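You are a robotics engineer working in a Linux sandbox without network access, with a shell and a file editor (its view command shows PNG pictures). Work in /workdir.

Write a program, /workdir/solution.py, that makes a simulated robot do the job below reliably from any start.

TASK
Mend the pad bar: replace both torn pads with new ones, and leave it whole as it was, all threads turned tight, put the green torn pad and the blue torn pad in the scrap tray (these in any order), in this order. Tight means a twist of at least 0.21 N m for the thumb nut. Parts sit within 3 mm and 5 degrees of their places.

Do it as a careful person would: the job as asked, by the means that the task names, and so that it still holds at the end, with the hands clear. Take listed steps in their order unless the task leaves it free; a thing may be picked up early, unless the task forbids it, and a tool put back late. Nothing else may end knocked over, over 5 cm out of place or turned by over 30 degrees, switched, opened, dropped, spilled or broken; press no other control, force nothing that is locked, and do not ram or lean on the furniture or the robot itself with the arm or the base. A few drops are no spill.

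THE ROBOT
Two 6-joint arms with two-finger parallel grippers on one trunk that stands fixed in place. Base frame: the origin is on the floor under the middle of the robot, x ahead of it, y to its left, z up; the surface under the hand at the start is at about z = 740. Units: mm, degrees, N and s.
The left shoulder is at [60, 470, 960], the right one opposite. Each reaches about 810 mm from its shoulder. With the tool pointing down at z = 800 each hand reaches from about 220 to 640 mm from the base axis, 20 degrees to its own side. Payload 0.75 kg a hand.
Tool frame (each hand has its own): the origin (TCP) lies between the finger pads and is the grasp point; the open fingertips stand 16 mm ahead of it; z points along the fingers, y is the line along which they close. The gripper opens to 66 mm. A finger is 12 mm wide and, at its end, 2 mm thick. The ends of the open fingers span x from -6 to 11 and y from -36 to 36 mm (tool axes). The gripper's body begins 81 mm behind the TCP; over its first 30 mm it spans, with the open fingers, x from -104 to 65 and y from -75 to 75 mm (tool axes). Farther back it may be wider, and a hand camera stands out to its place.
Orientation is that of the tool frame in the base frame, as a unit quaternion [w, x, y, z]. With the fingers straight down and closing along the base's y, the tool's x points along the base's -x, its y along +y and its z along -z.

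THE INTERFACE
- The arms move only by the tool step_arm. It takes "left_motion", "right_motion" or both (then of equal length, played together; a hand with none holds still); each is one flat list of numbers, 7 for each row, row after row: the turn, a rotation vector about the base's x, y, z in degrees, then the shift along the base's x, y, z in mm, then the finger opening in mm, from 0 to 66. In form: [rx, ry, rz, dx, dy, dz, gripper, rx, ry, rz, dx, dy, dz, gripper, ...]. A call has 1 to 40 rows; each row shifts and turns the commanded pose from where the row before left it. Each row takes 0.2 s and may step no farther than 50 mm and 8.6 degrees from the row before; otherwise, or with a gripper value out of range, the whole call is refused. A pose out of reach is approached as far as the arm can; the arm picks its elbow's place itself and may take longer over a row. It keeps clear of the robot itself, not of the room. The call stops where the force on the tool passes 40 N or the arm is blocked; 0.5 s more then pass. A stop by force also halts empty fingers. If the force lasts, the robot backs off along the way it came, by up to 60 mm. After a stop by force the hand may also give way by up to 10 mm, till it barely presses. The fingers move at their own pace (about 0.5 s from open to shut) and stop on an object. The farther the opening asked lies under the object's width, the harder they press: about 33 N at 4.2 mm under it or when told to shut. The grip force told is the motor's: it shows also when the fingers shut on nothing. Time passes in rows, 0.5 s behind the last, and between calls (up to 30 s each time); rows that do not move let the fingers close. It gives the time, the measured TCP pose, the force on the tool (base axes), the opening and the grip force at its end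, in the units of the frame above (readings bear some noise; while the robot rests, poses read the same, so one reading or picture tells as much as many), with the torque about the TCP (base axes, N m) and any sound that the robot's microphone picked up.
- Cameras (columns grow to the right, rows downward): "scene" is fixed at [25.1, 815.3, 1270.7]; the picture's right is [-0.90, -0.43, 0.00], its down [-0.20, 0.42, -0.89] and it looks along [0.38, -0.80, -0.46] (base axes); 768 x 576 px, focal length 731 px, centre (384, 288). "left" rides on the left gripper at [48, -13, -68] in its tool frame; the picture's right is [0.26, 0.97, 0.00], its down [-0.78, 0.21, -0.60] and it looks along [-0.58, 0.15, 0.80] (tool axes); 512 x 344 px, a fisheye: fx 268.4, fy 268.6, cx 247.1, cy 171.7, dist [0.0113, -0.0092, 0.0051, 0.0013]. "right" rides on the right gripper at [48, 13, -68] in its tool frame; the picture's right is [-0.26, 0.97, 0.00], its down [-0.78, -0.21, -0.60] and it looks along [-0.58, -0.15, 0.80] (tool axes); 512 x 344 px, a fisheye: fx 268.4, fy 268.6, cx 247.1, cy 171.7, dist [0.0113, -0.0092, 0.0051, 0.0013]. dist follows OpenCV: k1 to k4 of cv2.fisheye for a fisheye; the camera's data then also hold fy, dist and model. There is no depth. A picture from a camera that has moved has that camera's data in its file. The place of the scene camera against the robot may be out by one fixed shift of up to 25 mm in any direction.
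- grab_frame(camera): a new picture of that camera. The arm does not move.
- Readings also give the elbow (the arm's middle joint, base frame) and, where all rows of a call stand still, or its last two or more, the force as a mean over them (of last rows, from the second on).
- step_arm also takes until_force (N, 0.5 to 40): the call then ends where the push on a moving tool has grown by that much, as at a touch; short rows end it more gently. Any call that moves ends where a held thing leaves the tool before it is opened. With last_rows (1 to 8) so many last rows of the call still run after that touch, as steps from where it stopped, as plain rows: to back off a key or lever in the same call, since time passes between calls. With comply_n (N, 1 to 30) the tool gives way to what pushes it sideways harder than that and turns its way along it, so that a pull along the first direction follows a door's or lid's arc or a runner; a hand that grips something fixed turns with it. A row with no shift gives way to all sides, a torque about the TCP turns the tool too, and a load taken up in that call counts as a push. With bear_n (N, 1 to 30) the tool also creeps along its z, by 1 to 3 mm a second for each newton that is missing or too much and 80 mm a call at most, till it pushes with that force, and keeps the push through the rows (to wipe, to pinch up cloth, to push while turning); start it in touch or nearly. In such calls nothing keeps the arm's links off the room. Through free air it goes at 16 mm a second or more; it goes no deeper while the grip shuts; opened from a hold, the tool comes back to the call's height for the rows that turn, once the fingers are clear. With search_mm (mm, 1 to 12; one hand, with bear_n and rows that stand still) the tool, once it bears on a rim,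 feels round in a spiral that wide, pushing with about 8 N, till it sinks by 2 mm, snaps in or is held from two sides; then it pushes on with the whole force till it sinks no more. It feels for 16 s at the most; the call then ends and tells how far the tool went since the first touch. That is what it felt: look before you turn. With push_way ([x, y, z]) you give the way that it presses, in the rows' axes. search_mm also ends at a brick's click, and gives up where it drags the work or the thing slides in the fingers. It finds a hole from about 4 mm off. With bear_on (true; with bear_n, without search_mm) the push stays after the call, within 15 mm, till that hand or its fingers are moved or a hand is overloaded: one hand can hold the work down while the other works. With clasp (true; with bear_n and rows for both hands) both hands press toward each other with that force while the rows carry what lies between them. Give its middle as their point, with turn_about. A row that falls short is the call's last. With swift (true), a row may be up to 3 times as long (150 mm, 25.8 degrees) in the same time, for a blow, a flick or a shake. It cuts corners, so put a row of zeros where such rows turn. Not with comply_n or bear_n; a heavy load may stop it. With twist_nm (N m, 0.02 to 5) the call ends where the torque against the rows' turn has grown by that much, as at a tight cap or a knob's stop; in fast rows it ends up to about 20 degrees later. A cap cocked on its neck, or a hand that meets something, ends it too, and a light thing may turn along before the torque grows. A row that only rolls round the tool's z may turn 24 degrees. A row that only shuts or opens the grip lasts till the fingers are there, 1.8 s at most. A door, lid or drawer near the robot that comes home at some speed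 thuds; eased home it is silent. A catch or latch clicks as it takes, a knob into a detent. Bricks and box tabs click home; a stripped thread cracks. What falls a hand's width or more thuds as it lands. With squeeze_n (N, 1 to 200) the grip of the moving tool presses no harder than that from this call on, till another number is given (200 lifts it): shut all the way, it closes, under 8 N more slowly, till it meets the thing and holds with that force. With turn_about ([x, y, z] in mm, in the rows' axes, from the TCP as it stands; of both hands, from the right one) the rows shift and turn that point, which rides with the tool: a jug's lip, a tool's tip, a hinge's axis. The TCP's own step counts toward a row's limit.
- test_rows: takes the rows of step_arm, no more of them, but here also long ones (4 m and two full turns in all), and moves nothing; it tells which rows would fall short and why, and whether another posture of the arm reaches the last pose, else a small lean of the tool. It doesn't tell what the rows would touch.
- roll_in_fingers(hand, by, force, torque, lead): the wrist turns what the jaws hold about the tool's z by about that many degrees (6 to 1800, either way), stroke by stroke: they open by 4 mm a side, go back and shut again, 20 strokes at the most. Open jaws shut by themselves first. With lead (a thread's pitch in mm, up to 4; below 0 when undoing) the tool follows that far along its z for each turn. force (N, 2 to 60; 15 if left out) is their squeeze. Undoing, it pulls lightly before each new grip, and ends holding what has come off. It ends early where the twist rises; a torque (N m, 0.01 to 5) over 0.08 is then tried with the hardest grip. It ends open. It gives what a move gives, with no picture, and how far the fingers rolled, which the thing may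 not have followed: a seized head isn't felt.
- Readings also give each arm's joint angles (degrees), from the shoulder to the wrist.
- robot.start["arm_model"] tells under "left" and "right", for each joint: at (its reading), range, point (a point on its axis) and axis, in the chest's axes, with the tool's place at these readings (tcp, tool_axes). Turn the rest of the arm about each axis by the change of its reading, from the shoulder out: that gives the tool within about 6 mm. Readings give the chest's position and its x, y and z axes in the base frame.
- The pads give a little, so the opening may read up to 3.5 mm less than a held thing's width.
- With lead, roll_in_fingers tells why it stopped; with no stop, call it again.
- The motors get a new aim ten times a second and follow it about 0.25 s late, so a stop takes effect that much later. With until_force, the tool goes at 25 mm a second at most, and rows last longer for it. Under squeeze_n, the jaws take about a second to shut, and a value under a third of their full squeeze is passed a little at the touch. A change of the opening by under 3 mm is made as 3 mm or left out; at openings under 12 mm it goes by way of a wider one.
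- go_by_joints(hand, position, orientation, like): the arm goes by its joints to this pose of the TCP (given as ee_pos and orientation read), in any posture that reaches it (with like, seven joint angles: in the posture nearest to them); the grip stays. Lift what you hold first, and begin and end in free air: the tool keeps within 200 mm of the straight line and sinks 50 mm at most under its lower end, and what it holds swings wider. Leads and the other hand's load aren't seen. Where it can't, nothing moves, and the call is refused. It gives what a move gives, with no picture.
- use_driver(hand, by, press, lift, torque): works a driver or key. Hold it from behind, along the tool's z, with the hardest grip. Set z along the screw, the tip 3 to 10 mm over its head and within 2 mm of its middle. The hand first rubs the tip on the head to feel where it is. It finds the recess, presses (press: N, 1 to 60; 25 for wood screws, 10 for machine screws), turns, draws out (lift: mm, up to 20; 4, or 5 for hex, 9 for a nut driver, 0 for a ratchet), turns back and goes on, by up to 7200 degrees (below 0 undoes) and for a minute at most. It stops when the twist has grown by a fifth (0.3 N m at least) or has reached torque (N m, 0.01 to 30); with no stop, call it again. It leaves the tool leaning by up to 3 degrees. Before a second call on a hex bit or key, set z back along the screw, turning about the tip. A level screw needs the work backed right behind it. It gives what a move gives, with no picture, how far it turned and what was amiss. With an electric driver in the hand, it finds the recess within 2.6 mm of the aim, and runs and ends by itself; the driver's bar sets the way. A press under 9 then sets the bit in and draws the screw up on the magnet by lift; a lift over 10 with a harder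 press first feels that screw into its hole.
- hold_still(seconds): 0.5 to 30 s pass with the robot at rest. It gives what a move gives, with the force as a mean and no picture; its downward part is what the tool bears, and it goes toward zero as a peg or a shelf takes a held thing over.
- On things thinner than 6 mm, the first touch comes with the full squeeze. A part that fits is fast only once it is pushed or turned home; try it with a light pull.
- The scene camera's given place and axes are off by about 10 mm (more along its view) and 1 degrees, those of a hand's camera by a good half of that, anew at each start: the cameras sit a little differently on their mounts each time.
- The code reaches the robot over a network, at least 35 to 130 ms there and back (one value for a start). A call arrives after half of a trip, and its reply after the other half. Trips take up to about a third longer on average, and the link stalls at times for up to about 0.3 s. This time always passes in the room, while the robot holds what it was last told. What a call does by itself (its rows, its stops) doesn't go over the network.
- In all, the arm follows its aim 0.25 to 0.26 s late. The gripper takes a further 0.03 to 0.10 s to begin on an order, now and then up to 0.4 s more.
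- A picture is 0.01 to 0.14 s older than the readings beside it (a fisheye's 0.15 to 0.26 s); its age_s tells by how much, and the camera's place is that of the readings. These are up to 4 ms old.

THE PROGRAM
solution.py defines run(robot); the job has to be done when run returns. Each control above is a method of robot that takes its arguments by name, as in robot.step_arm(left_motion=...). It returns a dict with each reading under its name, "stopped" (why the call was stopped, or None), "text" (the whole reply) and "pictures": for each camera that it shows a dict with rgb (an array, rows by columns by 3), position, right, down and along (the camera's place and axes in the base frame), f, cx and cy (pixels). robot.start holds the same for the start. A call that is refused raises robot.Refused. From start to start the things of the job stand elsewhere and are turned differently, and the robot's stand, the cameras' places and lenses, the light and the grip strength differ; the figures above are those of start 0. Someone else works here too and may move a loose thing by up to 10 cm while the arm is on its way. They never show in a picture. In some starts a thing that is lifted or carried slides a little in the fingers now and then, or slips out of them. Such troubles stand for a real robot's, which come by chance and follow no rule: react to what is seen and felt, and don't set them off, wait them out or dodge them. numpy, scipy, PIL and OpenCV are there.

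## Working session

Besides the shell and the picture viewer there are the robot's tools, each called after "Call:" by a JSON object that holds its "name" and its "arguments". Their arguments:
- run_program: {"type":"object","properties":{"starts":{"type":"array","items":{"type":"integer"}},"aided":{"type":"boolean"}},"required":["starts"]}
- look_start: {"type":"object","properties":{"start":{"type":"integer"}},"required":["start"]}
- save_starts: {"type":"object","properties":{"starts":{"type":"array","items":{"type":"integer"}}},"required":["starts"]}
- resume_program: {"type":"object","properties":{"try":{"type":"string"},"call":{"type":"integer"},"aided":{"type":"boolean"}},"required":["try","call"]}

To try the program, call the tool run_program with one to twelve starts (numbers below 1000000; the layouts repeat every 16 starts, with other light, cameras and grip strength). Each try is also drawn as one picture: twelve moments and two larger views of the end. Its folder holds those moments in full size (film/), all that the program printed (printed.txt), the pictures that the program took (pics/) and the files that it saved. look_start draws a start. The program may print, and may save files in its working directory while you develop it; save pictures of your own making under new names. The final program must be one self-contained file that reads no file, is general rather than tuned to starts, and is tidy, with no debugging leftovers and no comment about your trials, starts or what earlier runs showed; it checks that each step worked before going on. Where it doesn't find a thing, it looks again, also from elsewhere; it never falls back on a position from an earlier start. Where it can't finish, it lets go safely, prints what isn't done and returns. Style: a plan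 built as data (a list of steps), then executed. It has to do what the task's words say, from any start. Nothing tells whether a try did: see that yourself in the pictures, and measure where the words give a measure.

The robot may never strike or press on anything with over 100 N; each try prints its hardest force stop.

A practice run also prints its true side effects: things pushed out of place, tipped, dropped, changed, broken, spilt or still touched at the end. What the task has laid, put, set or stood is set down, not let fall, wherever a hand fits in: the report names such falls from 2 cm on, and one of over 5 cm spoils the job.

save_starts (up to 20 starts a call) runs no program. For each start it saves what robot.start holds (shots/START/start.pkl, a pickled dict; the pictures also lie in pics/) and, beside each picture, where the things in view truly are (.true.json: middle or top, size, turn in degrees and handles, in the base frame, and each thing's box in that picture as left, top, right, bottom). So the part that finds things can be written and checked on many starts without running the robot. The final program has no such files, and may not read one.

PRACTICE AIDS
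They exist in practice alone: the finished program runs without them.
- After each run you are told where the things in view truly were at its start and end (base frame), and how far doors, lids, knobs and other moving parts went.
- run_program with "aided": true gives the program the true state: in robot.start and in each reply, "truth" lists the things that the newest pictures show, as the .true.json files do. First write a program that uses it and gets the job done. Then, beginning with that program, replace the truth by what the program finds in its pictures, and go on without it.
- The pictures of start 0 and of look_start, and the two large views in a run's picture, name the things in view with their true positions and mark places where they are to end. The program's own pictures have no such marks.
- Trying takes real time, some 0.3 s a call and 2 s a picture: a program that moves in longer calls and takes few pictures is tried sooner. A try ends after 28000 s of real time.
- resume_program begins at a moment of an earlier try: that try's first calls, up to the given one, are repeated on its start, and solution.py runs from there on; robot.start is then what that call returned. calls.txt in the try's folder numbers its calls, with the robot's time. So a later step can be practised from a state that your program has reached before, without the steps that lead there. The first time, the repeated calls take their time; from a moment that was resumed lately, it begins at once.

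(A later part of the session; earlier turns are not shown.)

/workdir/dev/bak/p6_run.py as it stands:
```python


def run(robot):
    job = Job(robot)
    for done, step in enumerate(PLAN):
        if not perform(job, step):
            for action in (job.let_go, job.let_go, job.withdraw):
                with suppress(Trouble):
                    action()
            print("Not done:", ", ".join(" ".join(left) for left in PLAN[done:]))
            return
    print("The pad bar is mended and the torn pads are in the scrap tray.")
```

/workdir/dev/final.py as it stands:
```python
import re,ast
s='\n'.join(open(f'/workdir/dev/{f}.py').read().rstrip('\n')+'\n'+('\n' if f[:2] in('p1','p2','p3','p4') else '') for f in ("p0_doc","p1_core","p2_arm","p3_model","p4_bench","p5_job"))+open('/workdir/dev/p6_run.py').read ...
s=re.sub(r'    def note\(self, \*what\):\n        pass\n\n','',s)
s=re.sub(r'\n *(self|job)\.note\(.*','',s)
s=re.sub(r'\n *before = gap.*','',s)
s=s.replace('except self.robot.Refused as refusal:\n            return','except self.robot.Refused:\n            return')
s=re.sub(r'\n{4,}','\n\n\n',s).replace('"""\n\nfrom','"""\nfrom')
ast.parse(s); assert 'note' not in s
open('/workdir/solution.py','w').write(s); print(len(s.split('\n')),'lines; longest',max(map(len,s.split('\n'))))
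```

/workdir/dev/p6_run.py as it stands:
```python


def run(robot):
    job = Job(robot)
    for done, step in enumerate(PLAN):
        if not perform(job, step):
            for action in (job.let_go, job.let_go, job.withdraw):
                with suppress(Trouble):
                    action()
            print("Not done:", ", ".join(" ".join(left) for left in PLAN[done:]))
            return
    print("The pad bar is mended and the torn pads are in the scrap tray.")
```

Call:
{"name": "run_program", "arguments": {"starts": [48,61,144,145,146,147,148,149,150,151], "aided": true}}

```text
start 48: the program ran to its end; ended at 967 s after 578 calls; force stops 0; side effects: none; picture: runs/055_start48/film.png
truly, at the start (base frame, mm): silicone pad middle [280.0, 40.0, 763.0], turned 159.0 degrees; silicone pad middle [435.0, 232.0, 783.0], turned -90.0 degrees; silicone pad middle [435.0, 168.0, 783.0], turned -90.0 degrees; silicone pad middle [365.0, -190.0, 763.0], turned 163.0 degrees; clamp plate middle [435.0, 200.0, 776.0], turned -90.0 degrees; steel spacer middle [435.0, 342.0, 792.0], turned -90.0 degrees; steel spacer middle [435.0, 58.0, 792.0], turned -90.0 degrees; thumb nut middle [435.0, 342.0, 813.0], turned -90.0 degrees; thumb nut middle [435.0, 58.0, 813.0], turned -90.0 degrees; torn pad middle [435.0, 296.0, 783.0], turned -90.0 degrees; torn pad middle [435.0, 104.0, 783.0], turned -90.0 degrees; scrap tray top [510.0, -125.0, 744.0], turned -90.0 degrees; scrap tray middle [510.0, -125.0, 755.0], turned -90.0 degrees; pad bar leaflet middle [668.0, 259.0, 873.0], turned -86.0 degrees
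truly, at the end (base frame, mm): silicone pad middle [435.0, 296.0, 783.0], turned 90.0 degrees; silicone pad middle [435.0, 232.0, 783.0], turned -90.0 degrees; silicone pad middle [435.0, 168.0, 783.0], turned -90.0 degrees; silicone pad middle [435.0, 104.0, 783.0], turned 90.0 degrees; clamp plate middle [434.0, 201.0, 776.0], turned -90.0 degrees; steel spacer middle [435.0, 342.0, 792.0], turned -65.0 degrees; steel spacer middle [435.0, 58.0, 792.0], turned -144.0 degrees; thumb nut middle [480.0, 442.0, 749.0], turned 116.0 degrees; thumb nut middle [554.0, 561.0, 749.0], turned 41.0 degrees; torn pad middle [467.0, 606.0, 763.0], turned -75.0 degrees; torn pad middle [408.0, 501.0, 763.0], turned -75.0 degrees; scrap tray top [510.0, -125.0, 744.0], turned -90.0 degrees; scrap tray middle [510.0, -125.0, 755.0], turned -90.0 degrees; pad bar leaflet middle [668.0, 259.0, 873.0], turned -86.0 degrees
remove right spacer: injected slip
fit left spacer: injected slip
steps 13 real 963 s cpu 108 MB 306

start 61: the program ran to its end; ended at 1226 s after 716 calls; force stops 0; side effects: none; picture: runs/055_start61/film.png
truly, at the start (base frame, mm): silicone pad middle [591.0, -150.0, 763.0], turned 9.0 degrees; silicone pad middle [485.0, 132.0, 783.0], turned -90.0 degrees; silicone pad middle [485.0, 68.0, 783.0], turned -90.0 degrees; silicone pad middle [367.0, 29.0, 763.0], turned 52.0 degrees; clamp plate middle [485.0, 100.0, 776.0], turned -90.0 degrees; steel spacer middle [485.0, 242.0, 792.0], turned -90.0 degrees; steel spacer middle [485.0, -42.0, 792.0], turned -90.0 degrees; thumb nut middle [485.0, 242.0, 813.0], turned -90.0 degrees; thumb nut middle [485.0, -42.0, 813.0], turned -90.0 degrees; torn pad middle [485.0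, 196.0, 783.0], turned -90.0 degrees; torn pad middle [485.0, 4.0, 783.0], turned -90.0 degrees; scrap tray top [445.0, -329.0, 744.0], turned 136.0 degrees; scrap tray middle [445.0, -329.0, 755.0], turned 136.0 degrees
truly, at the end (base frame, mm): silicone pad middle [485.0, 195.0, 783.0], turned 0.0 degrees; silicone pad middle [485.0, 132.0, 783.0], turned -90.0 degrees; silicone pad middle [485.0, 68.0, 783.0], turned -90.0 degrees; silicone pad middle [485.0, 4.0, 783.0], turned 90.0 degrees; clamp plate middle [485.0, 100.0, 776.0], turned -90.0 degrees; steel spacer middle [486.0, 242.0, 792.0], turned -120.0 degrees; steel spacer middle [486.0, -42.0, 792.0], turned -49.0 degrees; thumb nut middle [545.0, 331.0, 749.0], turned 122.0 degrees; thumb nut middle [477.0, -151.0, 749.0], turned -105.0 degrees; torn pad middle [557.0, 467.0, 763.0], turned -90.0 degrees; torn pad middle [542.0, -239.0, 763.0], turned -104.0 degrees; scrap tray top [445.0, -329.0, 744.0], turned 136.0 degrees; pad bar leaflet middle [769.0, 3.0, 873.0], turned -88.0 degrees; scrap tray middle [445.0, -329.0, 755.0], turned 136.0 degrees
remove right spacer: injected slip
remove right spacer: injected slip
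steps 13 real 1167 s cpu 97 MB 298

start 144: the program ran to its end; ended at 813 s after 506 calls; force stops 0; side effects: none; picture: runs/055_start144/film.png
truly, at the start (base frame, mm): silicone pad middle [280.0, 40.0, 763.0], turned 159.0 degrees; silicone pad middle [435.0, 232.0, 783.0], turned -90.0 degrees; silicone pad middle [435.0, 168.0, 783.0], turned -90.0 degrees; silicone pad middle [365.0, -190.0, 763.0], turned 163.0 degrees; clamp plate middle [435.0, 200.0, 776.0], turned -90.0 degrees; steel spacer middle [435.0, 342.0, 792.0], turned -90.0 degrees; steel spacer middle [435.0, 58.0, 792.0], turned -90.0 degrees; thumb nut middle [435.0, 342.0, 813.0], turned -90.0 degrees; thumb nut middle [435.0, 58.0, 813.0], turned -90.0 degrees; torn pad middle [435.0, 296.0, 783.0], turned -90.0 degrees; torn pad middle [435.0, 104.0, 783.0], turned -90.0 degrees; scrap tray top [510.0, -125.0, 744.0], turned -90.0 degrees; scrap tray middle [510.0, -125.0, 755.0], turned -90.0 degrees; pad bar leaflet middle [668.0, 259.0, 873.0], turned -86.0 degrees
truly, at the end (base frame, mm): silicone pad middle [434.0, 296.0, 783.0], turned 90.0 degrees; silicone pad middle [435.0, 232.0, 783.0], turned -90.0 degrees; silicone pad middle [435.0, 168.0, 783.0], turned -90.0 degrees; silicone pad middle [435.0, 104.0, 783.0], turned 180.0 degrees; clamp plate middle [435.0, 201.0, 776.0], turned -90.0 degrees; steel spacer middle [434.0, 343.0, 792.0], turned -154.0 degrees; steel spacer middle [435.0, 59.0, 792.0], turned -92.0 degrees; thumb nut middle [480.0, 441.0, 749.0], turned 116.0 degrees; thumb nut middle [557.0, 561.0, 749.0], turned 42.0 degrees; scrap tray top [510.0, -125.0, 744.0], turned -90.0 degrees; scrap tray middle [510.0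, -125.0, 755.0], turned -90.0 degrees; pad bar leaflet middle [668.0, 259.0, 873.0], turned -86.0 degrees
remove left spacer: injected slip
remove right spacer: injected slip
steps 13 real 766 s cpu 76 MB 298

start 145: the program ran to its end; ended at 880 s after 546 calls; force stops 0; side effects: none; picture: runs/055_start145/film.png
truly, at the start (base frame, mm): silicone pad middle [594.0, 130.0, 763.0], turned 72.0 degrees; silicone pad middle [485.0, 232.0, 783.0], turned -90.0 degrees; silicone pad middle [485.0, 168.0, 783.0], turned -90.0 degrees; silicone pad middle [407.0, 136.0, 763.0], turned 85.0 degrees; clamp plate middle [485.0, 200.0, 776.0], turned -90.0 degrees; steel spacer middle [485.0, 342.0, 792.0], turned -90.0 degrees; steel spacer middle [485.0, 58.0, 792.0], turned -90.0 degrees; thumb nut middle [485.0, 342.0, 813.0], turned -90.0 degrees; thumb nut middle [485.0, 58.0, 813.0], turned -90.0 degrees; torn pad middle [485.0, 296.0, 783.0], turned -90.0 degrees; torn pad middle [485.0, 104.0, 783.0], turned -90.0 degrees; scrap tray top [422.0, -204.0, 744.0], turned -149.0 degrees; scrap tray middle [422.0, -204.0, 755.0], turned -149.0 degrees
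truly, at the end (base frame, mm): silicone pad middle [485.0, 296.0, 783.0], turned -1.0 degrees; silicone pad middle [485.0, 232.0, 783.0], turned -90.0 degrees; silicone pad middle [485.0, 168.0, 783.0], turned -90.0 degrees; silicone pad middle [485.0, 104.0, 783.0], turned 0.0 degrees; clamp plate middle [485.0, 200.0, 776.0], turned -90.0 degrees; steel spacer middle [485.0, 341.0, 792.0], turned -1.0 degrees; steel spacer middle [485.0, 59.0, 792.0], turned -60.0 degrees; thumb nut middle [478.0, 528.0, 749.0], turned 73.0 degrees; thumb nut middle [371.0, 228.0, 749.0], turned 47.0 degrees; torn pad middle [370.0, 320.0, 763.0], turned -91.0 degrees; torn pad middle [552.0, 604.0, 763.0], turned -90.0 degrees; scrap tray top [422.0, -204.0, 744.0], turned -149.0 degrees; scrap tray middle [422.0, -204.0, 755.0], turned -149.0 degrees; pad bar leaflet middle [771.0, 298.0, 873.0], turned -93.0 degrees
remove left spacer: injected slip
fit left spacer: injected slip
steps 13 real 809 s cpu 74 MB 305

start 146: the program ran to its end; ended at 806 s after 477 calls; force stops 0; side effects: none; picture: runs/055_start146/film.png
truly, at the start (base frame, mm): silicone pad middle [377.0, 39.0, 763.0], turned -57.0 degrees; silicone pad middle [485.0, 82.0, 783.0], turned -90.0 degrees; silicone pad middle [485.0, 18.0, 783.0], turned -90.0 degrees; silicone pad middle [315.0, -82.0, 763.0], turned -107.0 degrees; clamp plate middle [485.0, 50.0, 776.0], turned -90.0 degrees; steel spacer middle [485.0, 192.0, 792.0], turned -90.0 degrees; steel spacer middle [485.0, -92.0, 792.0], turned -90.0 degrees; thumb nut middle [485.0, 192.0, 813.0], turned -90.0 degrees; thumb nut middle [485.0, -92.0, 813.0], turned -90.0 degrees; torn pad middle [485.0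, 146.0, 783.0], turned -90.0 degrees; torn pad middle [485.0, -46.0, 783.0], turned -90.0 degrees; scrap tray top [452.0, -359.0, 744.0], turned -96.0 degrees; scrap tray middle [452.0, -359.0, 755.0], turned -96.0 degrees; pad bar leaflet middle [678.0, 56.0, 873.0], turned -80.0 degrees
truly, at the end (base frame, mm): silicone pad middle [485.0, 145.0, 783.0], turned -90.0 degrees; silicone pad middle [485.0, 82.0, 783.0], turned -90.0 degrees; silicone pad middle [485.0, 18.0, 783.0], turned -90.0 degrees; silicone pad middle [486.0, -46.0, 783.0], turned -180.0 degrees; clamp plate middle [485.0, 49.0, 776.0], turned -90.0 degrees; steel spacer middle [484.0, 192.0, 792.0], turned -151.0 degrees; steel spacer middle [485.0, -93.0, 792.0], turned -88.0 degrees; thumb nut middle [557.0, 380.0, 749.0], turned 115.0 degrees; thumb nut middle [452.0, -187.0, 749.0], turned 71.0 degrees; torn pad middle [586.0, 470.0, 763.0], turned -90.0 degrees; torn pad middle [361.0, -173.0, 763.0], turned -60.0 degrees; pad bar leaflet middle [678.0, 56.0, 873.0], turned -80.0 degrees; scrap tray middle [452.0, -359.0, 755.0], turned -96.0 degrees
remove right spacer: injected slip
steps 13 real 737 s cpu 80 MB 305

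start 147: the program ran to its end; ended at 1103 s after 677 calls; force stops 0; side effects: none; picture: runs/055_start147/film.png
truly, at the start (base frame, mm): silicone pad middle [418.0, -76.0, 763.0], turned -32.0 degrees; silicone pad middle [485.0, 232.0, 783.0], turned -90.0 degrees; silicone pad middle [485.0, 168.0, 783.0], turned -90.0 degrees; silicone pad middle [440.0, -233.0, 763.0], turned 130.0 degrees; clamp plate middle [485.0, 200.0, 776.0], turned -90.0 degrees; steel spacer middle [485.0, 342.0, 792.0], turned -90.0 degrees; steel spacer middle [485.0, 58.0, 792.0], turned -90.0 degrees; thumb nut middle [485.0, 342.0, 813.0], turned -90.0 degrees; thumb nut middle [485.0, 58.0, 813.0], turned -90.0 degrees; torn pad middle [485.0, 296.0, 783.0], turned -90.0 degrees; torn pad middle [485.0, 104.0, 783.0], turned -90.0 degrees; scrap tray top [560.0, -125.0, 744.0], turned -90.0 degrees; scrap tray middle [560.0, -125.0, 755.0], turned -90.0 degrees; pad bar leaflet middle [690.0, 265.0, 873.0], turned -88.0 degrees
truly, at the end (base frame, mm): silicone pad middle [485.0, 168.0, 783.0], turned -90.0 degrees; silicone pad middle [486.0, 104.0, 783.0], turned 90.0 degrees; clamp plate middle [485.0, 201.0, 776.0], turned -90.0 degrees; steel spacer middle [486.0, 57.0, 792.0], turned -99.0 degrees; thumb nut middle [490.0, 445.0, 749.0], turned 58.0 degrees; thumb nut middle [551.0, 520.0, 749.0], turned -74.0 degrees; torn pad middle [517.0, 611.0, 763.0], turned -75.0 degrees; torn pad middle [400.0, 475.0, 763.0], turned -120.0 degrees; scrap tray top [560.0, -125.0, 744.0], turned -90.0 degrees; scrap tray middle [560.0, -125.0, 755.0], turned -90.0 degrees; pad bar leaflet middle [690.0, 265.0, 873.0], turned -88.0 degrees
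remove left spacer: injected slip
remove right spacer: injected slip
steps 13 real 1049 s cpu 78 MB 298

start 148: the program ran to its end; ended at 844 s after 501 calls; force stops 0; side effects: none; picture: runs/055_start148/film.png
truly, at the start (base frame, mm): silicone pad middle [329.0, -63.0, 763.0], turned 80.0 degrees; silicone pad middle [435.0, 82.0, 783.0], turned -90.0 degrees; silicone pad middle [435.0, 18.0, 783.0], turned -90.0 degrees; silicone pad middle [555.0, -112.0, 763.0], turned -47.0 degrees; clamp plate middle [435.0, 50.0, 776.0], turned -90.0 degrees; steel spacer middle [435.0, 192.0, 792.0], turned -90.0 degrees; steel spacer middle [435.0, -92.0, 792.0], turned -90.0 degrees; thumb nut middle [435.0, 192.0, 813.0], turned -90.0 degrees; thumb nut middle [435.0, -92.0, 813.0], turned -90.0 degrees; torn pad middle [435.0, 146.0, 783.0], turned -90.0 degrees; torn pad middle [435.0, -46.0, 783.0], turned -90.0 degrees; scrap tray top [418.0, -342.0, 744.0], turned 105.0 degrees; scrap tray middle [418.0, -342.0, 755.0], turned 105.0 degrees; pad bar leaflet middle [650.0, 185.0, 873.0], turned -73.0 degrees
truly, at the end (base frame, mm): silicone pad middle [435.0, 146.0, 783.0], turned 90.0 degrees; silicone pad middle [435.0, 82.0, 783.0], turned -90.0 degrees; silicone pad middle [435.0, 18.0, 783.0], turned -90.0 degrees; silicone pad middle [435.0, -46.0, 783.0], turned 0.0 degrees; clamp plate middle [436.0, 50.0, 776.0], turned -90.0 degrees; steel spacer middle [435.0, 192.0, 792.0], turned -93.0 degrees; steel spacer middle [435.0, -92.0, 792.0], turned -58.0 degrees; thumb nut middle [481.0, 457.0, 749.0], turned 97.0 degrees; thumb nut middle [394.0, -189.0, 749.0], turned 105.0 degrees; torn pad middle [422.0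, 290.0, 763.0], turned -90.0 degrees; torn pad middle [543.0, -264.0, 763.0], turned -90.0 degrees; scrap tray top [418.0, -342.0, 744.0], turned 105.0 degrees; scrap tray middle [418.0, -342.0, 755.0], turned 105.0 degrees; pad bar leaflet middle [650.0, 185.0, 873.0], turned -73.0 degrees
remove left spacer: injected slip
fit left spacer: injected slip
steps 13 real 776 s cpu 74 MB 300

start 149: the program ran to its end; ended at 912 s after 525 calls; force stops 0; side effects: none; picture: runs/055_start149/film.png
truly, at the start (base frame, mm): silicone pad middle [339.0, 184.0, 763.0], turned -72.0 degrees; silicone pad middle [435.0, 132.0, 783.0], turned -90.0 degrees; silicone pad middle [435.0, 68.0, 783.0], turned -90.0 degrees; silicone pad middle [310.0, -348.0, 763.0], turned -50.0 degrees; clamp plate middle [435.0, 100.0, 776.0], turned -90.0 degrees; steel spacer middle [435.0, 242.0, 792.0], turned -90.0 degrees; steel spacer middle [435.0, -42.0, 792.0], turned -90.0 degrees; thumb nut middle [435.0, 242.0, 813.0], turned -90.0 degrees; thumb nut middle [435.0, -42.0, 813.0], turned -90.0 degrees; torn pad middle [435.0, 196.0, 783.0], turned -90.0 degrees; torn pad middle [435.0, 4.0, 783.0], turned -90.0 degrees; scrap tray top [510.0, -225.0, 744.0], turned -90.0 degrees; scrap tray middle [510.0, -225.0, 755.0], turned -90.0 degrees; pad bar leaflet middle [606.0, 173.0, 873.0], turned -92.0 degrees
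truly, at the end (base frame, mm): silicone pad middle [435.0, 196.0, 783.0], turned -90.0 degrees; silicone pad middle [435.0, 132.0, 783.0], turned -90.0 degrees; silicone pad middle [435.0, 68.0, 783.0], turned -90.0 degrees; silicone pad middle [436.0, 4.0, 783.0], turned 180.0 degrees; clamp plate middle [435.0, 101.0, 776.0], turned -90.0 degrees; steel spacer middle [435.0, 242.0, 792.0], turned -152.0 degrees; steel spacer middle [435.0, -42.0, 792.0], turned -53.0 degrees; thumb nut middle [554.0, 487.0, 749.0], turned 118.0 degrees; thumb nut middle [391.0, -143.0, 749.0], turned 79.0 degrees; torn pad middle [357.0, 322.0, 763.0], turned -75.0 degrees; torn pad middle [496.0, -383.0, 763.0], turned -90.0 degrees; scrap tray top [510.0, -225.0, 744.0], turned -90.0 degrees; scrap tray middle [510.0, -225.0, 755.0], turned -90.0 degrees; pad bar leaflet middle [606.0, 173.0, 873.0], turned -92.0 degrees
remove right spacer: the right arm stopped: the held thing left the tool
fit left spacer: injected slip
fit left spacer: injected slip
steps 13 real 827 s cpu 83 MB 306

start 150: the program ran to its end; ended at 859 s after 508 calls; force stops 0; side effects: none; picture: runs/055_start150/film.png
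truly, at the start (base frame, mm): silicone pad middle [230.0, -100.0, 763.0], turned 135.0 degrees; silicone pad middle [335.0, 182.0, 783.0], turned -90.0 degrees; silicone pad middle [335.0, 118.0, 783.0], turned -90.0 degrees; silicone pad middle [439.0, 152.0, 763.0], turned -63.0 degrees; clamp plate middle [335.0, 150.0, 776.0], turned -90.0 degrees; steel spacer middle [335.0, 292.0, 792.0], turned -90.0 degrees; steel spacer middle [335.0, 8.0, 792.0], turned -90.0 degrees; thumb nut middle [335.0, 292.0, 813.0], turned -90.0 degrees; thumb nut middle [335.0, 8.0, 813.0], turned -90.0 degrees; torn pad middle [335.0, 246.0, 783.0], turned -90.0 degrees; torn pad middle [335.0, 54.0, 783.0], turned -90.0 degrees; scrap tray top [326.0, -260.0, 744.0], turned -157.0 degrees; scrap tray middle [326.0, -260.0, 755.0], turned -157.0 degrees; pad bar leaflet middle [597.0, 158.0, 873.0], turned -88.0 degrees
truly, at the end (base frame, mm): silicone pad middle [336.0, 246.0, 783.0], turned 0.0 degrees; silicone pad middle [335.0, 182.0, 783.0], turned -90.0 degrees; silicone pad middle [335.0, 118.0, 783.0], turned -90.0 degrees; silicone pad middle [334.0, 54.0, 783.0], turned 0.0 degrees; clamp plate middle [334.0, 151.0, 776.0], turned -90.0 degrees; steel spacer middle [335.0, 291.0, 792.0], turned -151.0 degrees; steel spacer middle [335.0, 8.0, 792.0], turned -57.0 degrees; thumb nut middle [526.0, 489.0, 749.0], turned 56.0 degrees; torn pad middle [329.0, 410.0, 763.0], turned -15.0 degrees; torn pad middle [585.0, 548.0, 763.0], turned -45.0 degrees; scrap tray top [326.0, -260.0, 744.0], turned -157.0 degrees; pad bar leaflet middle [597.0, 158.0, 873.0], turned -88.0 degrees; scrap tray middle [326.0, -260.0, 755.0], turned -157.0 degrees
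remove left spacer: injected slip
remove right spacer: injected slip
steps 13 real 845 s cpu 82 MB 298

start 151: the program ran to its end; ended at 986 s after 571 calls; force stops 0; side effects: none; picture: runs/055_start151/film.png
truly, at the start (base frame, mm): silicone pad middle [329.0, -267.0, 763.0], turned 145.0 degrees; silicone pad middle [385.0, 182.0, 783.0], turned -90.0 degrees; silicone pad middle [385.0, 118.0, 783.0], turned -90.0 degrees; silicone pad middle [303.0, 79.0, 763.0], turned -158.0 degrees; clamp plate middle [385.0, 150.0, 776.0], turned -90.0 degrees; steel spacer middle [385.0, 292.0, 792.0], turned -90.0 degrees; steel spacer middle [385.0, 8.0, 792.0], turned -90.0 degrees; thumb nut middle [385.0, 292.0, 813.0], turned -90.0 degrees; thumb nut middle [385.0, 8.0, 813.0], turned -90.0 degrees; torn pad middle [385.0, 246.0, 783.0], turned -90.0 degrees; torn pad middle [385.0, 54.0, 783.0], turned -90.0 degrees; scrap tray top [460.0, -175.0, 744.0], turned -90.0 degrees; pad bar leaflet middle [595.0, 259.0, 873.0], turned -87.0 degrees; scrap tray middle [460.0, -175.0, 755.0], turned -90.0 degrees
truly, at the end (base frame, mm): silicone pad middle [385.0, 245.0, 783.0], turned 90.0 degrees; silicone pad middle [385.0, 182.0, 783.0], turned -90.0 degrees; silicone pad middle [385.0, 118.0, 783.0], turned -90.0 degrees; silicone pad middle [386.0, 54.0, 783.0], turned 90.0 degrees; clamp plate middle [386.0, 150.0, 776.0], turned -90.0 degrees; steel spacer middle [385.0, 292.0, 792.0], turned -92.0 degrees; steel spacer middle [385.0, 7.0, 792.0], turned -151.0 degrees; thumb nut middle [481.0, 561.0, 749.0], turned 106.0 degrees; thumb nut middle [556.0, 606.0, 749.0], turned 95.0 degrees; torn pad middle [420.0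, 457.0, 763.0], turned -75.0 degrees; torn pad middle [419.0, 623.0, 763.0], turned -60.0 degrees; scrap tray top [460.0, -177.0, 744.0], turned -90.0 degrees; scrap tray middle [460.0, -177.0, 755.0], turned -90.0 degrees; pad bar leaflet middle [595.0, 259.0, 873.0], turned -87.0 degrees
remove right spacer: injected slip
fit right spacer: injected slip
steps 13 real 952 s cpu 116 MB 297
```

```bash
cd /workdir; python3 dev/final.py; python3 -m pyflakes solution.py 2>&1 | head; awk 'length>125' solution.py | wc -l; awk 'length>120' solution.py | wc -l; cp solution.py dev/bak/final_056.py
```

```text
1939 lines; longest 133
python3.13: No module named pyflakes
11
28
```

Call:
{"name": "run_program", "arguments": {"starts": [160,161,162,163,164,165,166,167,168,169,170,171]}}

```text
start 160: the program ran to its end; ended at 1437 s after 975 calls; force stops 0; side effects: none; picture: runs/056_start160/film.png
truly, at the start (base frame, mm): silicone pad middle [280.0, 40.0, 763.0], turned 159.0 degrees; silicone pad middle [435.0, 232.0, 783.0], turned -90.0 degrees; silicone pad middle [435.0, 168.0, 783.0], turned -90.0 degrees; silicone pad middle [365.0, -190.0, 763.0], turned 163.0 degrees; clamp plate middle [435.0, 200.0, 776.0], turned -90.0 degrees; steel spacer middle [435.0, 342.0, 792.0], turned -90.0 degrees; steel spacer middle [435.0, 58.0, 792.0], turned -90.0 degrees; thumb nut middle [435.0, 342.0, 813.0], turned -90.0 degrees; thumb nut middle [435.0, 58.0, 813.0], turned -90.0 degrees; torn pad middle [435.0, 296.0, 783.0], turned -90.0 degrees; torn pad middle [435.0, 104.0, 783.0], turned -90.0 degrees; scrap tray top [510.0, -125.0, 744.0], turned -90.0 degrees; pad bar leaflet middle [668.0, 259.0, 873.0], turned -86.0 degrees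; scrap tray middle [510.0, -125.0, 755.0], turned -90.0 degrees
truly, at the end (base frame, mm): silicone pad middle [435.0, 232.0, 783.0], turned -90.0 degrees; silicone pad middle [435.0, 168.0, 783.0], turned -90.0 degrees; silicone pad middle [435.0, 104.0, 783.0], turned -180.0 degrees; clamp plate middle [434.0, 201.0, 776.0], turned -90.0 degrees; steel spacer middle [435.0, 343.0, 792.0], turned -124.0 degrees; steel spacer middle [435.0, 58.0, 792.0], turned 150.0 degrees; thumb nut middle [435.0, 342.0, 813.0], turned -17.0 degrees; thumb nut middle [435.0, 58.0, 813.0], turned -61.0 degrees; torn pad middle [489.0, -157.0, 767.0], turned -180.0 degrees; torn pad middle [511.0, -91.0, 767.0], turned -119.0 degrees; scrap tray top [510.0, -125.0, 744.0], turned -90.0 degrees; scrap tray middle [510.0, -125.0, 755.0], turned -90.0 degrees; pad bar leaflet middle [668.0, 259.0, 873.0], turned -86.0 degrees
The pad bar is mended and the torn pads are in the scrap tray.

start 161: the program ran to its end; ended at 1363 s after 951 calls; force stops 0; side effects: none; picture: runs/056_start161/film.png
truly, at the start (base frame, mm): silicone pad middle [594.0, 130.0, 763.0], turned 72.0 degrees; silicone pad middle [485.0, 232.0, 783.0], turned -90.0 degrees; silicone pad middle [485.0, 168.0, 783.0], turned -90.0 degrees; silicone pad middle [407.0, 136.0, 763.0], turned 85.0 degrees; clamp plate middle [485.0, 200.0, 776.0], turned -90.0 degrees; steel spacer middle [485.0, 342.0, 792.0], turned -90.0 degrees; steel spacer middle [485.0, 58.0, 792.0], turned -90.0 degrees; thumb nut middle [485.0, 342.0, 813.0], turned -90.0 degrees; thumb nut middle [485.0, 58.0, 813.0], turned -90.0 degrees; torn pad middle [485.0, 296.0, 783.0], turned -90.0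 degrees; torn pad middle [485.0, 104.0, 783.0], turned -90.0 degrees; scrap tray top [422.0, -204.0, 744.0], turned -149.0 degrees; scrap tray middle [422.0, -204.0, 755.0], turned -149.0 degrees; pad bar leaflet middle [771.0, 298.0, 873.0], turned -93.0 degrees
truly, at the end (base frame, mm): silicone pad middle [485.0, 296.0, 783.0], turned 0.0 degrees; silicone pad middle [485.0, 232.0, 783.0], turned -90.0 degrees; silicone pad middle [485.0, 168.0, 783.0], turned -90.0 degrees; silicone pad middle [485.0, 104.0, 783.0], turned 0.0 degrees; clamp plate middle [485.0, 200.0, 776.0], turned -90.0 degrees; steel spacer middle [485.0, 342.0, 792.0], turned -122.0 degrees; steel spacer middle [485.0, 58.0, 792.0], turned 59.0 degrees; thumb nut middle [485.0, 342.0, 813.0], turned 4.0 degrees; thumb nut middle [485.0, 58.0, 813.0], turned 135.0 degrees; torn pad middle [457.0, -196.0, 767.0], turned -149.0 degrees; torn pad middle [408.0, -225.0, 767.0], turned -59.0 degrees; scrap tray top [422.0, -204.0, 744.0], turned -149.0 degrees; scrap tray middle [422.0, -204.0, 755.0], turned -149.0 degrees
The pad bar is mended and the torn pads are in the scrap tray.

start 162: the program ran to its end; ended at 1272 s after 690 calls; force stops 0; side effects: none; picture: runs/056_start162/film.png
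truly, at the start (base frame, mm): silicone pad middle [377.0, 39.0, 763.0], turned -57.0 degrees; silicone pad middle [485.0, 82.0, 783.0], turned -90.0 degrees; silicone pad middle [485.0, 18.0, 783.0], turned -90.0 degrees; silicone pad middle [315.0, -82.0, 763.0], turned -107.0 degrees; clamp plate middle [485.0, 50.0, 776.0], turned -90.0 degrees; steel spacer middle [485.0, 192.0, 792.0], turned -90.0 degrees; steel spacer middle [485.0, -92.0, 792.0], turned -90.0 degrees; thumb nut middle [485.0, 192.0, 813.0], turned -90.0 degrees; thumb nut middle [485.0, -92.0, 813.0], turned -90.0 degrees; torn pad middle [485.0, 146.0, 783.0], turned -90.0 degrees; torn pad middle [485.0, -46.0, 783.0], turned -90.0 degrees; scrap tray top [452.0, -359.0, 744.0], turned -96.0 degrees; scrap tray middle [452.0, -359.0, 755.0], turned -96.0 degrees; pad bar leaflet middle [678.0, 56.0, 873.0], turned -80.0 degrees
truly, at the end (base frame, mm): silicone pad middle [485.0, 146.0, 783.0], turned -91.0 degrees; silicone pad middle [485.0, 82.0, 783.0], turned -90.0 degrees; silicone pad middle [485.0, 18.0, 783.0], turned -90.0 degrees; silicone pad middle [484.0, -46.0, 783.0], turned 0.0 degrees; clamp plate middle [485.0, 50.0, 776.0], turned -90.0 degrees; steel spacer middle [486.0, 192.0, 792.0], turned -124.0 degrees; steel spacer middle [486.0, -92.0, 792.0], turned -57.0 degrees; thumb nut middle [378.0, 184.0, 749.0], turned 117.0 degrees; thumb nut middle [590.0, -80.0, 749.0], turned 120.0 degrees; torn pad middle [589.0, 441.0, 763.0], turned -90.0 degrees; torn pad middle [362.0, -175.0, 763.0], turned -60.0 degrees; scrap tray top [452.0, -359.0, 744.0], turned -96.0 degrees; scrap tray middle [452.0, -359.0, 755.0], turned -96.0 degrees
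remove left spacer: the left arm stopped: the held thing left the tool
fit right nut: the right nut is not in the bar
fit right nut: no hand gets at the right nut
fit right nut: no hand gets at the right nut
fit right nut: no hand gets at the right nut
fit right nut: no hand gets at the right nut
fit right nut: no hand gets at the right nut
fit right nut: no hand gets at the right nut
fit right nut: no hand gets at the right nut
Not done: fit right nut, start right nut, fit left nut, screw left nut, screw right nut, screw left nut, scrap torn green pad, scrap torn blue pad, withdraw

start 163: the program ran to its end; ended at 1517 s after 849 calls; force stops 0; side effects: none; picture: runs/056_start163/film.png
truly, at the start (base frame, mm): silicone pad middle [418.0, -76.0, 763.0], turned -32.0 degrees; silicone pad middle [485.0, 232.0, 783.0], turned -90.0 degrees; silicone pad middle [485.0, 168.0, 783.0], turned -90.0 degrees; silicone pad middle [440.0, -233.0, 763.0], turned 130.0 degrees; clamp plate middle [485.0, 200.0, 776.0], turned -90.0 degrees; steel spacer middle [485.0, 342.0, 792.0], turned -90.0 degrees; steel spacer middle [485.0, 58.0, 792.0], turned -90.0 degrees; thumb nut middle [485.0, 342.0, 813.0], turned -90.0 degrees; thumb nut middle [485.0, 58.0, 813.0], turned -90.0 degrees; torn pad middle [485.0, 296.0, 783.0], turned -90.0 degrees; torn pad middle [485.0, 104.0, 783.0], turned -90.0 degrees; scrap tray top [560.0, -125.0, 744.0], turned -90.0 degrees; pad bar leaflet middle [690.0, 264.0, 873.0], turned -88.0 degrees; scrap tray middle [560.0, -125.0, 755.0], turned -90.0 degrees
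truly, at the end (base frame, mm): silicone pad middle [486.0, 296.0, 783.0], turned 90.0 degrees; silicone pad middle [485.0, 168.0, 783.0], turned -90.0 degrees; silicone pad middle [485.0, 103.0, 783.0], turned 90.0 degrees; clamp plate middle [486.0, 200.0, 776.0], turned -90.0 degrees; steel spacer middle [486.0, 342.0, 792.0], turned -150.0 degrees; steel spacer middle [486.0, 58.0, 792.0], turned -92.0 degrees; thumb nut middle [490.0, 445.0, 749.0], turned 59.0 degrees; thumb nut middle [477.0, -163.0, 756.0], turned -180.0 degrees; torn pad middle [459.0, 596.0, 763.0], turned -75.0 degrees; torn pad middle [415.0, 491.0, 763.0], turned -105.0 degrees; scrap tray top [560.0, -125.0, 744.0], turned -90.0 degrees; pad bar leaflet middle [690.0, 264.0, 873.0], turned -88.0 degrees
start right nut: the fingers did not close on the right nut
start right nut: the right nut is not in the bar
start right nut: the right nut is not where it was
start right nut: the right nut is not where it was
start right nut: the right nut is not where it was
start right nut: the right nut is not where it was
start right nut: the right nut is not where it was
start right nut: the right nut is not where it was
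Not done: start right nut, fit left nut, screw left nut, screw right nut, screw left nut, scrap torn green pad, scrap torn blue pad, withdraw

start 164: the program ran to its end; ended at 1286 s after 930 calls; force stops 0; side effects: none; picture: runs/056_start164/film.png
truly, at the start (base frame, mm): silicone pad middle [329.0, -63.0, 763.0], turned 80.0 degrees; silicone pad middle [435.0, 82.0, 783.0], turned -90.0 degrees; silicone pad middle [435.0, 18.0, 783.0], turned -90.0 degrees; silicone pad middle [555.0, -112.0, 763.0], turned -47.0 degrees; clamp plate middle [435.0, 50.0, 776.0], turned -90.0 degrees; steel spacer middle [435.0, 192.0, 792.0], turned -90.0 degrees; steel spacer middle [435.0, -92.0, 792.0], turned -90.0 degrees; thumb nut middle [435.0, 192.0, 813.0], turned -90.0 degrees; thumb nut middle [435.0, -92.0, 813.0], turned -90.0 degrees; torn pad middle [435.0, 146.0, 783.0], turned -90.0 degrees; torn pad middle [435.0, -46.0, 783.0], turned -90.0 degrees; scrap tray top [418.0, -342.0, 744.0], turned 105.0 degrees; scrap tray middle [418.0, -342.0, 755.0], turned 105.0 degrees; pad bar leaflet middle [650.0, 185.0, 873.0], turned -73.0 degrees
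truly, at the end (base frame, mm): silicone pad middle [435.0, 146.0, 783.0], turned 0.0 degrees; silicone pad middle [435.0, 82.0, 783.0], turned -90.0 degrees; silicone pad middle [435.0, 18.0, 783.0], turned -90.0 degrees; silicone pad middle [434.0, -46.0, 783.0], turned 0.0 degrees; clamp plate middle [435.0, 50.0, 776.0], turned -90.0 degrees; steel spacer middle [435.0, 191.0, 792.0], turned -92.0 degrees; steel spacer middle [434.0, -92.0, 792.0], turned -60.0 degrees; thumb nut middle [435.0, 192.0, 813.0], turned -119.0 degrees; thumb nut middle [435.0, -92.0, 813.0], turned 178.0 degrees; torn pad middle [431.0, -305.0, 767.0], turned -165.0 degrees; torn pad middle [437.0, -370.0, 767.0], turned -105.0 degrees; scrap tray top [418.0, -342.0, 744.0], turned 105.0 degrees; scrap tray middle [418.0, -342.0, 755.0], turned 105.0 degrees
The pad bar is mended and the torn pads are in the scrap tray.

start 165: the program ran to its end; ended at 1418 s after 1007 calls; force stops 0; side effects: none; picture: runs/056_start165/film.png
truly, at the start (base frame, mm): silicone pad middle [339.0, 184.0, 763.0], turned -72.0 degrees; silicone pad middle [435.0, 132.0, 783.0], turned -90.0 degrees; silicone pad middle [435.0, 68.0, 783.0], turned -90.0 degrees; silicone pad middle [310.0, -348.0, 763.0], turned -50.0 degrees; clamp plate middle [435.0, 100.0, 776.0], turned -90.0 degrees; steel spacer middle [435.0, 242.0, 792.0], turned -90.0 degrees; steel spacer middle [435.0, -42.0, 792.0], turned -90.0 degrees; thumb nut middle [435.0, 242.0, 813.0], turned -90.0 degrees; thumb nut middle [435.0, -42.0, 813.0], turned -90.0 degrees; torn pad middle [435.0, 196.0, 783.0], turned -90.0 degrees; torn pad middle [435.0, 4.0, 783.0], turned -90.0 degrees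; scrap tray top [510.0, -225.0, 744.0], turned -90.0 degrees; pad bar leaflet middle [606.0, 173.0, 873.0], turned -92.0 degrees; scrap tray middle [510.0, -225.0, 755.0], turned -90.0 degrees
truly, at the end (base frame, mm): silicone pad middle [436.0, 195.0, 783.0], turned -90.0 degrees; silicone pad middle [435.0, 132.0, 783.0], turned -90.0 degrees; silicone pad middle [435.0, 68.0, 783.0], turned -90.0 degrees; silicone pad middle [436.0, 5.0, 783.0], turned 180.0 degrees; clamp plate middle [435.0, 100.0, 776.0], turned -90.0 degrees; steel spacer middle [435.0, 243.0, 792.0], turned -150.0 degrees; steel spacer middle [434.0, -42.0, 792.0], turned -172.0 degrees; thumb nut middle [435.0, 242.0, 813.0], turned -175.0 degrees; thumb nut middle [435.0, -42.0, 813.0], turned 167.0 degrees; torn pad middle [502.0, -256.0, 767.0], turned -150.0 degrees; torn pad middle [512.0, -191.0, 767.0], turned -15.0 degrees; scrap tray top [512.0, -224.0, 744.0], turned -90.0 degrees; scrap tray middle [512.0, -224.0, 755.0], turned -90.0 degrees; pad bar leaflet middle [606.0, 173.0, 873.0], turned -92.0 degrees
screw left nut: the left arm stopped: the held thing left the tool
The pad bar is mended and the torn pads are in the scrap tray.

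start 166: the program ran to its end; ended at 1430 s after 967 calls; force stops 0; side effects: none; picture: runs/056_start166/film.png
truly, at the start (base frame, mm): silicone pad middle [230.0, -100.0, 763.0], turned 135.0 degrees; silicone pad middle [335.0, 182.0, 783.0], turned -90.0 degrees; silicone pad middle [335.0, 118.0, 783.0], turned -90.0 degrees; silicone pad middle [439.0, 152.0, 763.0], turned -63.0 degrees; clamp plate middle [335.0, 150.0, 776.0], turned -90.0 degrees; steel spacer middle [335.0, 292.0, 792.0], turned -90.0 degrees; steel spacer middle [335.0, 8.0, 792.0], turned -90.0 degrees; thumb nut middle [335.0, 292.0, 813.0], turned -90.0 degrees; thumb nut middle [335.0, 8.0, 813.0], turned -90.0 degrees; torn pad middle [335.0, 246.0, 783.0], turned -90.0 degrees; torn pad middle [335.0, 54.0, 783.0], turned -90.0 degrees; scrap tray top [326.0, -260.0, 744.0], turned -157.0 degrees; scrap tray middle [326.0, -260.0, 755.0], turned -157.0 degrees; pad bar leaflet middle [597.0, 158.0, 873.0], turned -88.0 degrees
truly, at the end (base frame, mm): silicone pad middle [335.0, 246.0, 783.0], turned 90.0 degrees; silicone pad middle [335.0, 182.0, 783.0], turned -90.0 degrees; silicone pad middle [335.0, 118.0, 783.0], turned -90.0 degrees; silicone pad middle [335.0, 54.0, 783.0], turned 0.0 degrees; clamp plate middle [335.0, 150.0, 776.0], turned -90.0 degrees; steel spacer middle [335.0, 291.0, 792.0], turned -154.0 degrees; steel spacer middle [335.0, 8.0, 792.0], turned -59.0 degrees; thumb nut middle [335.0, 292.0, 813.0], turned -121.0 degrees; thumb nut middle [335.0, 8.0, 813.0], turned -17.0 degrees; torn pad middle [364.0, -231.0, 767.0], turned 39.0 degrees; torn pad middle [316.0, -261.0, 767.0], turned -51.0 degrees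; scrap tray top [326.0, -260.0, 744.0], turned -157.0 degrees; scrap tray middle [326.0, -260.0, 755.0], turned -157.0 degrees; pad bar leaflet middle [597.0, 158.0, 873.0], turned -88.0 degrees
The pad bar is mended and the torn pads are in the scrap tray.

start 167: the program ran to its end; ended at 1468 s after 1019 calls; force stops 0; side effects: none; picture: runs/056_start167/film.png
truly, at the start (base frame, mm): silicone pad middle [329.0, -267.0, 763.0], turned 145.0 degrees; silicone pad middle [385.0, 182.0, 783.0], turned -90.0 degrees; silicone pad middle [385.0, 118.0, 783.0], turned -90.0 degrees; silicone pad middle [303.0, 79.0, 763.0], turned -158.0 degrees; clamp plate middle [385.0, 150.0, 776.0], turned -90.0 degrees; steel spacer middle [385.0, 292.0, 792.0], turned -90.0 degrees; steel spacer middle [385.0, 8.0, 792.0], turned -90.0 degrees; thumb nut middle [385.0, 292.0, 813.0], turned -90.0 degrees; thumb nut middle [385.0, 8.0, 813.0], turned -90.0 degrees; torn pad middle [385.0, 246.0, 783.0], turned -90.0 degrees; torn pad middle [385.0, 54.0, 783.0], turned -90.0 degrees; scrap tray top [460.0, -175.0, 744.0], turned -90.0 degrees; scrap tray middle [460.0, -175.0, 755.0], turned -90.0 degrees; pad bar leaflet middle [595.0, 259.0, 873.0], turned -87.0 degrees
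truly, at the end (base frame, mm): silicone pad middle [386.0, 246.0, 783.0], turned 90.0 degrees; silicone pad middle [385.0, 182.0, 783.0], turned -90.0 degrees; silicone pad middle [385.0, 118.0, 783.0], turned -90.0 degrees; silicone pad middle [385.0, 54.0, 783.0], turned -90.0 degrees; clamp plate middle [385.0, 149.0, 776.0], turned -90.0 degrees; steel spacer middle [386.0, 291.0, 792.0], turned -92.0 degrees; steel spacer middle [385.0, 7.0, 792.0], turned 118.0 degrees; thumb nut middle [385.0, 292.0, 813.0], turned -178.0 degrees; thumb nut middle [385.0, 8.0, 813.0], turned -1.0 degrees; torn pad middle [471.0, -207.0, 767.0], turned -150.0 degrees; torn pad middle [448.0, -131.0, 767.0], turned -105.0 degrees; scrap tray top [460.0, -175.0, 744.0], turned -90.0 degrees; scrap tray middle [460.0, -175.0, 755.0], turned -90.0 degrees; pad bar leaflet middle [595.0, 259.0, 873.0], turned -87.0 degrees
screw right nut: the fingers did not close on the right nut
The pad bar is mended and the torn pads are in the scrap tray.

start 168: the program ran to its end; ended at 1807 s after 1178 calls; force stops 0; side effects: none; picture: runs/056_start168/film.png
truly, at the start (base frame, mm): silicone pad middle [401.0, 183.0, 763.0], turned 43.0 degrees; silicone pad middle [535.0, 232.0, 783.0], turned -90.0 degrees; silicone pad middle [535.0, 168.0, 783.0], turned -90.0 degrees; silicone pad middle [476.0, -139.0, 763.0], turned 162.0 degrees; clamp plate middle [535.0, 200.0, 776.0], turned -90.0 degrees; steel spacer middle [535.0, 342.0, 792.0], turned -90.0 degrees; steel spacer middle [535.0, 58.0, 792.0], turned -90.0 degrees; thumb nut middle [535.0, 342.0, 813.0], turned -90.0 degrees; thumb nut middle [535.0, 58.0, 813.0], turned -90.0 degrees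; torn pad middle [535.0, 296.0, 783.0], turned -90.0 degrees; torn pad middle [535.0, 104.0, 783.0], turned -90.0 degrees; scrap tray top [610.0, -125.0, 744.0], turned -90.0 degrees; pad bar leaflet middle [725.0, 254.0, 873.0], turned -85.0 degrees
truly, at the end (base frame, mm): silicone pad middle [536.0, 295.0, 783.0], turned 0.0 degrees; silicone pad middle [535.0, 232.0, 783.0], turned -90.0 degrees; silicone pad middle [535.0, 168.0, 783.0], turned -90.0 degrees; silicone pad middle [535.0, 103.0, 783.0], turned 90.0 degrees; clamp plate middle [535.0, 200.0, 776.0], turned -90.0 degrees; steel spacer middle [536.0, 342.0, 792.0], turned -151.0 degrees; steel spacer middle [535.0, 57.0, 792.0], turned -92.0 degrees; thumb nut middle [535.0, 342.0, 813.0], turned -68.0 degrees; thumb nut middle [535.0, 58.0, 813.0], turned -133.0 degrees; torn pad middle [591.0, -156.0, 767.0], turned -179.0 degrees; torn pad middle [608.0, -92.0, 767.0], turned -30.0 degrees
The pad bar is mended and the torn pads are in the scrap tray.

start 169: the program ran to its end; ended at 1401 s after 995 calls; force stops 0; side effects: none; picture: runs/056_start169/film.png
truly, at the start (base frame, mm): silicone pad middle [284.0, -153.0, 763.0], turned -48.0 degrees; silicone pad middle [385.0, 82.0, 783.0], turned -90.0 degrees; silicone pad middle [385.0, 18.0, 783.0], turned -90.0 degrees; silicone pad middle [512.0, -85.0, 763.0], turned -109.0 degrees; clamp plate middle [385.0, 50.0, 776.0], turned -90.0 degrees; steel spacer middle [385.0, 192.0, 792.0], turned -90.0 degrees; steel spacer middle [385.0, -92.0, 792.0], turned -90.0 degrees; thumb nut middle [385.0, 192.0, 813.0], turned -90.0 degrees; thumb nut middle [385.0, -92.0, 813.0], turned -90.0 degrees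; torn pad middle [385.0, 146.0, 783.0], turned -90.0 degrees; torn pad middle [385.0, -46.0, 783.0], turned -90.0 degrees; scrap tray top [460.0, -275.0, 744.0], turned -90.0 degrees; scrap tray middle [460.0, -275.0, 755.0], turned -90.0 degrees; pad bar leaflet middle [663.0, 50.0, 873.0], turned -91.0 degrees
truly, at the end (base frame, mm): silicone pad middle [384.0, 146.0, 783.0], turned -90.0 degrees; silicone pad middle [385.0, 82.0, 783.0], turned -90.0 degrees; silicone pad middle [385.0, 18.0, 783.0], turned -90.0 degrees; silicone pad middle [386.0, -46.0, 783.0], turned 0.0 degrees; clamp plate middle [385.0, 49.0, 776.0], turned -90.0 degrees; steel spacer middle [385.0, 191.0, 792.0], turned -94.0 degrees; steel spacer middle [384.0, -92.0, 792.0], turned 143.0 degrees; thumb nut middle [385.0, 192.0, 813.0], turned -18.0 degrees; thumb nut middle [385.0, -92.0, 813.0], turned 120.0 degrees; torn pad middle [450.0, -242.0, 767.0], turned -150.0 degrees; scrap tray middle [461.0, -275.0, 755.0], turned -90.0 degrees
The pad bar is mended and the torn pads are in the scrap tray.

start 170: the program ran to its end; ended at 2946 s after 2101 calls; force stops 3, the hardest at 40 N; side effects: none; picture: runs/056_start170/film.png
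truly, at the start (base frame, mm): silicone pad middle [448.0, -95.0, 763.0], turned 129.0 degrees; silicone pad middle [535.0, 182.0, 783.0], turned -90.0 degrees; silicone pad middle [535.0, 118.0, 783.0], turned -90.0 degrees; silicone pad middle [470.0, -235.0, 763.0], turned -51.0 degrees; clamp plate middle [535.0, 150.0, 776.0], turned -90.0 degrees; steel spacer middle [535.0, 292.0, 792.0], turned -90.0 degrees; steel spacer middle [535.0, 8.0, 792.0], turned -90.0 degrees; thumb nut middle [535.0, 292.0, 813.0], turned -90.0 degrees; thumb nut middle [535.0, 8.0, 813.0], turned -90.0 degrees; torn pad middle [535.0, 246.0, 783.0], turned -90.0 degrees; torn pad middle [535.0, 54.0, 783.0], turned -90.0 degrees; scrap tray top [610.0, -175.0, 744.0], turned -90.0 degrees; scrap tray middle [610.0, -175.0, 755.0], turned -90.0 degrees
truly, at the end (base frame, mm): silicone pad middle [535.0, 246.0, 783.0], turned 90.0 degrees; silicone pad middle [535.0, 182.0, 783.0], turned -90.0 degrees; silicone pad middle [535.0, 118.0, 783.0], turned -90.0 degrees; silicone pad middle [535.0, 54.0, 783.0], turned 90.0 degrees; clamp plate middle [534.0, 151.0, 776.0], turned -90.0 degrees; steel spacer middle [536.0, 292.0, 792.0], turned -121.0 degrees; steel spacer middle [535.0, 9.0, 792.0], turned -87.0 degrees; thumb nut middle [535.0, 292.0, 813.0], turned 9.0 degrees; thumb nut middle [535.0, 8.0, 813.0], turned 149.0 degrees; torn pad middle [590.0, -206.0, 767.0], turned -180.0 degrees; torn pad middle [621.0, -143.0, 767.0], turned -44.0 degrees; scrap tray top [611.0, -174.0, 744.0], turned -90.0 degrees
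fit new blue pad: the left arm stopped: the force on the tool passed its limit at 40 N (the readings are from after the stop)
screw right nut: the left arm stopped: the force on the tool passed its limit at 40 N (the readings are from after the stop)
screw right nut: the left arm stopped: the force on the tool passed its limit at 40 N (the readings are from after the stop)
The pad bar is mended and the torn pads are in the scrap tray.

start 171: the program ran to its end; ended at 1306 s after 908 calls; force stops 0; side effects: none; picture: runs/056_start171/film.png
truly, at the start (base frame, mm): silicone pad middle [297.0, -62.0, 763.0], turned 155.0 degrees; silicone pad middle [385.0, 132.0, 783.0], turned -90.0 degrees; silicone pad middle [385.0, 68.0, 783.0], turned -90.0 degrees; silicone pad middle [256.0, -304.0, 763.0], turned -79.0 degrees; clamp plate middle [385.0, 100.0, 776.0], turned -90.0 degrees; steel spacer middle [385.0, 242.0, 792.0], turned -90.0 degrees; steel spacer middle [385.0, -42.0, 792.0], turned -90.0 degrees; thumb nut middle [385.0, 242.0, 813.0], turned -90.0 degrees; thumb nut middle [385.0, -42.0, 813.0], turned -90.0 degrees; torn pad middle [385.0, 196.0, 783.0], turned -90.0 degrees; torn pad middle [385.0, 4.0, 783.0], turned -90.0 degrees; scrap tray top [460.0, -225.0, 744.0], turned -90.0 degrees; scrap tray middle [460.0, -225.0, 755.0], turned -90.0 degrees; pad bar leaflet middle [541.0, 173.0, 873.0], turned -90.0 degrees
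truly, at the end (base frame, mm): silicone pad middle [385.0, 196.0, 783.0], turned 89.0 degrees; silicone pad middle [385.0, 132.0, 783.0], turned -90.0 degrees; silicone pad middle [385.0, 68.0, 783.0], turned -90.0 degrees; silicone pad middle [384.0, 4.0, 783.0], turned -180.0 degrees; clamp plate middle [385.0, 100.0, 776.0], turned -90.0 degrees; steel spacer middle [385.0, 242.0, 792.0], turned -94.0 degrees; steel spacer middle [384.0, -42.0, 792.0], turned -30.0 degrees; thumb nut middle [385.0, 242.0, 813.0], turned -133.0 degrees; thumb nut middle [385.0, -42.0, 813.0], turned 118.0 degrees; torn pad middle [448.0, -257.0, 767.0], turned -150.0 degrees; torn pad middle [461.0, -193.0, 767.0], turned -15.0 degrees; scrap tray top [460.0, -225.0, 744.0], turned -90.0 degrees; scrap tray middle [460.0, -225.0, 755.0], turned -90.0 degrees; pad bar leaflet middle [541.0, 173.0, 873.0], turned -90.0 degrees
The pad bar is mended and the torn pads are in the scrap tray.
```

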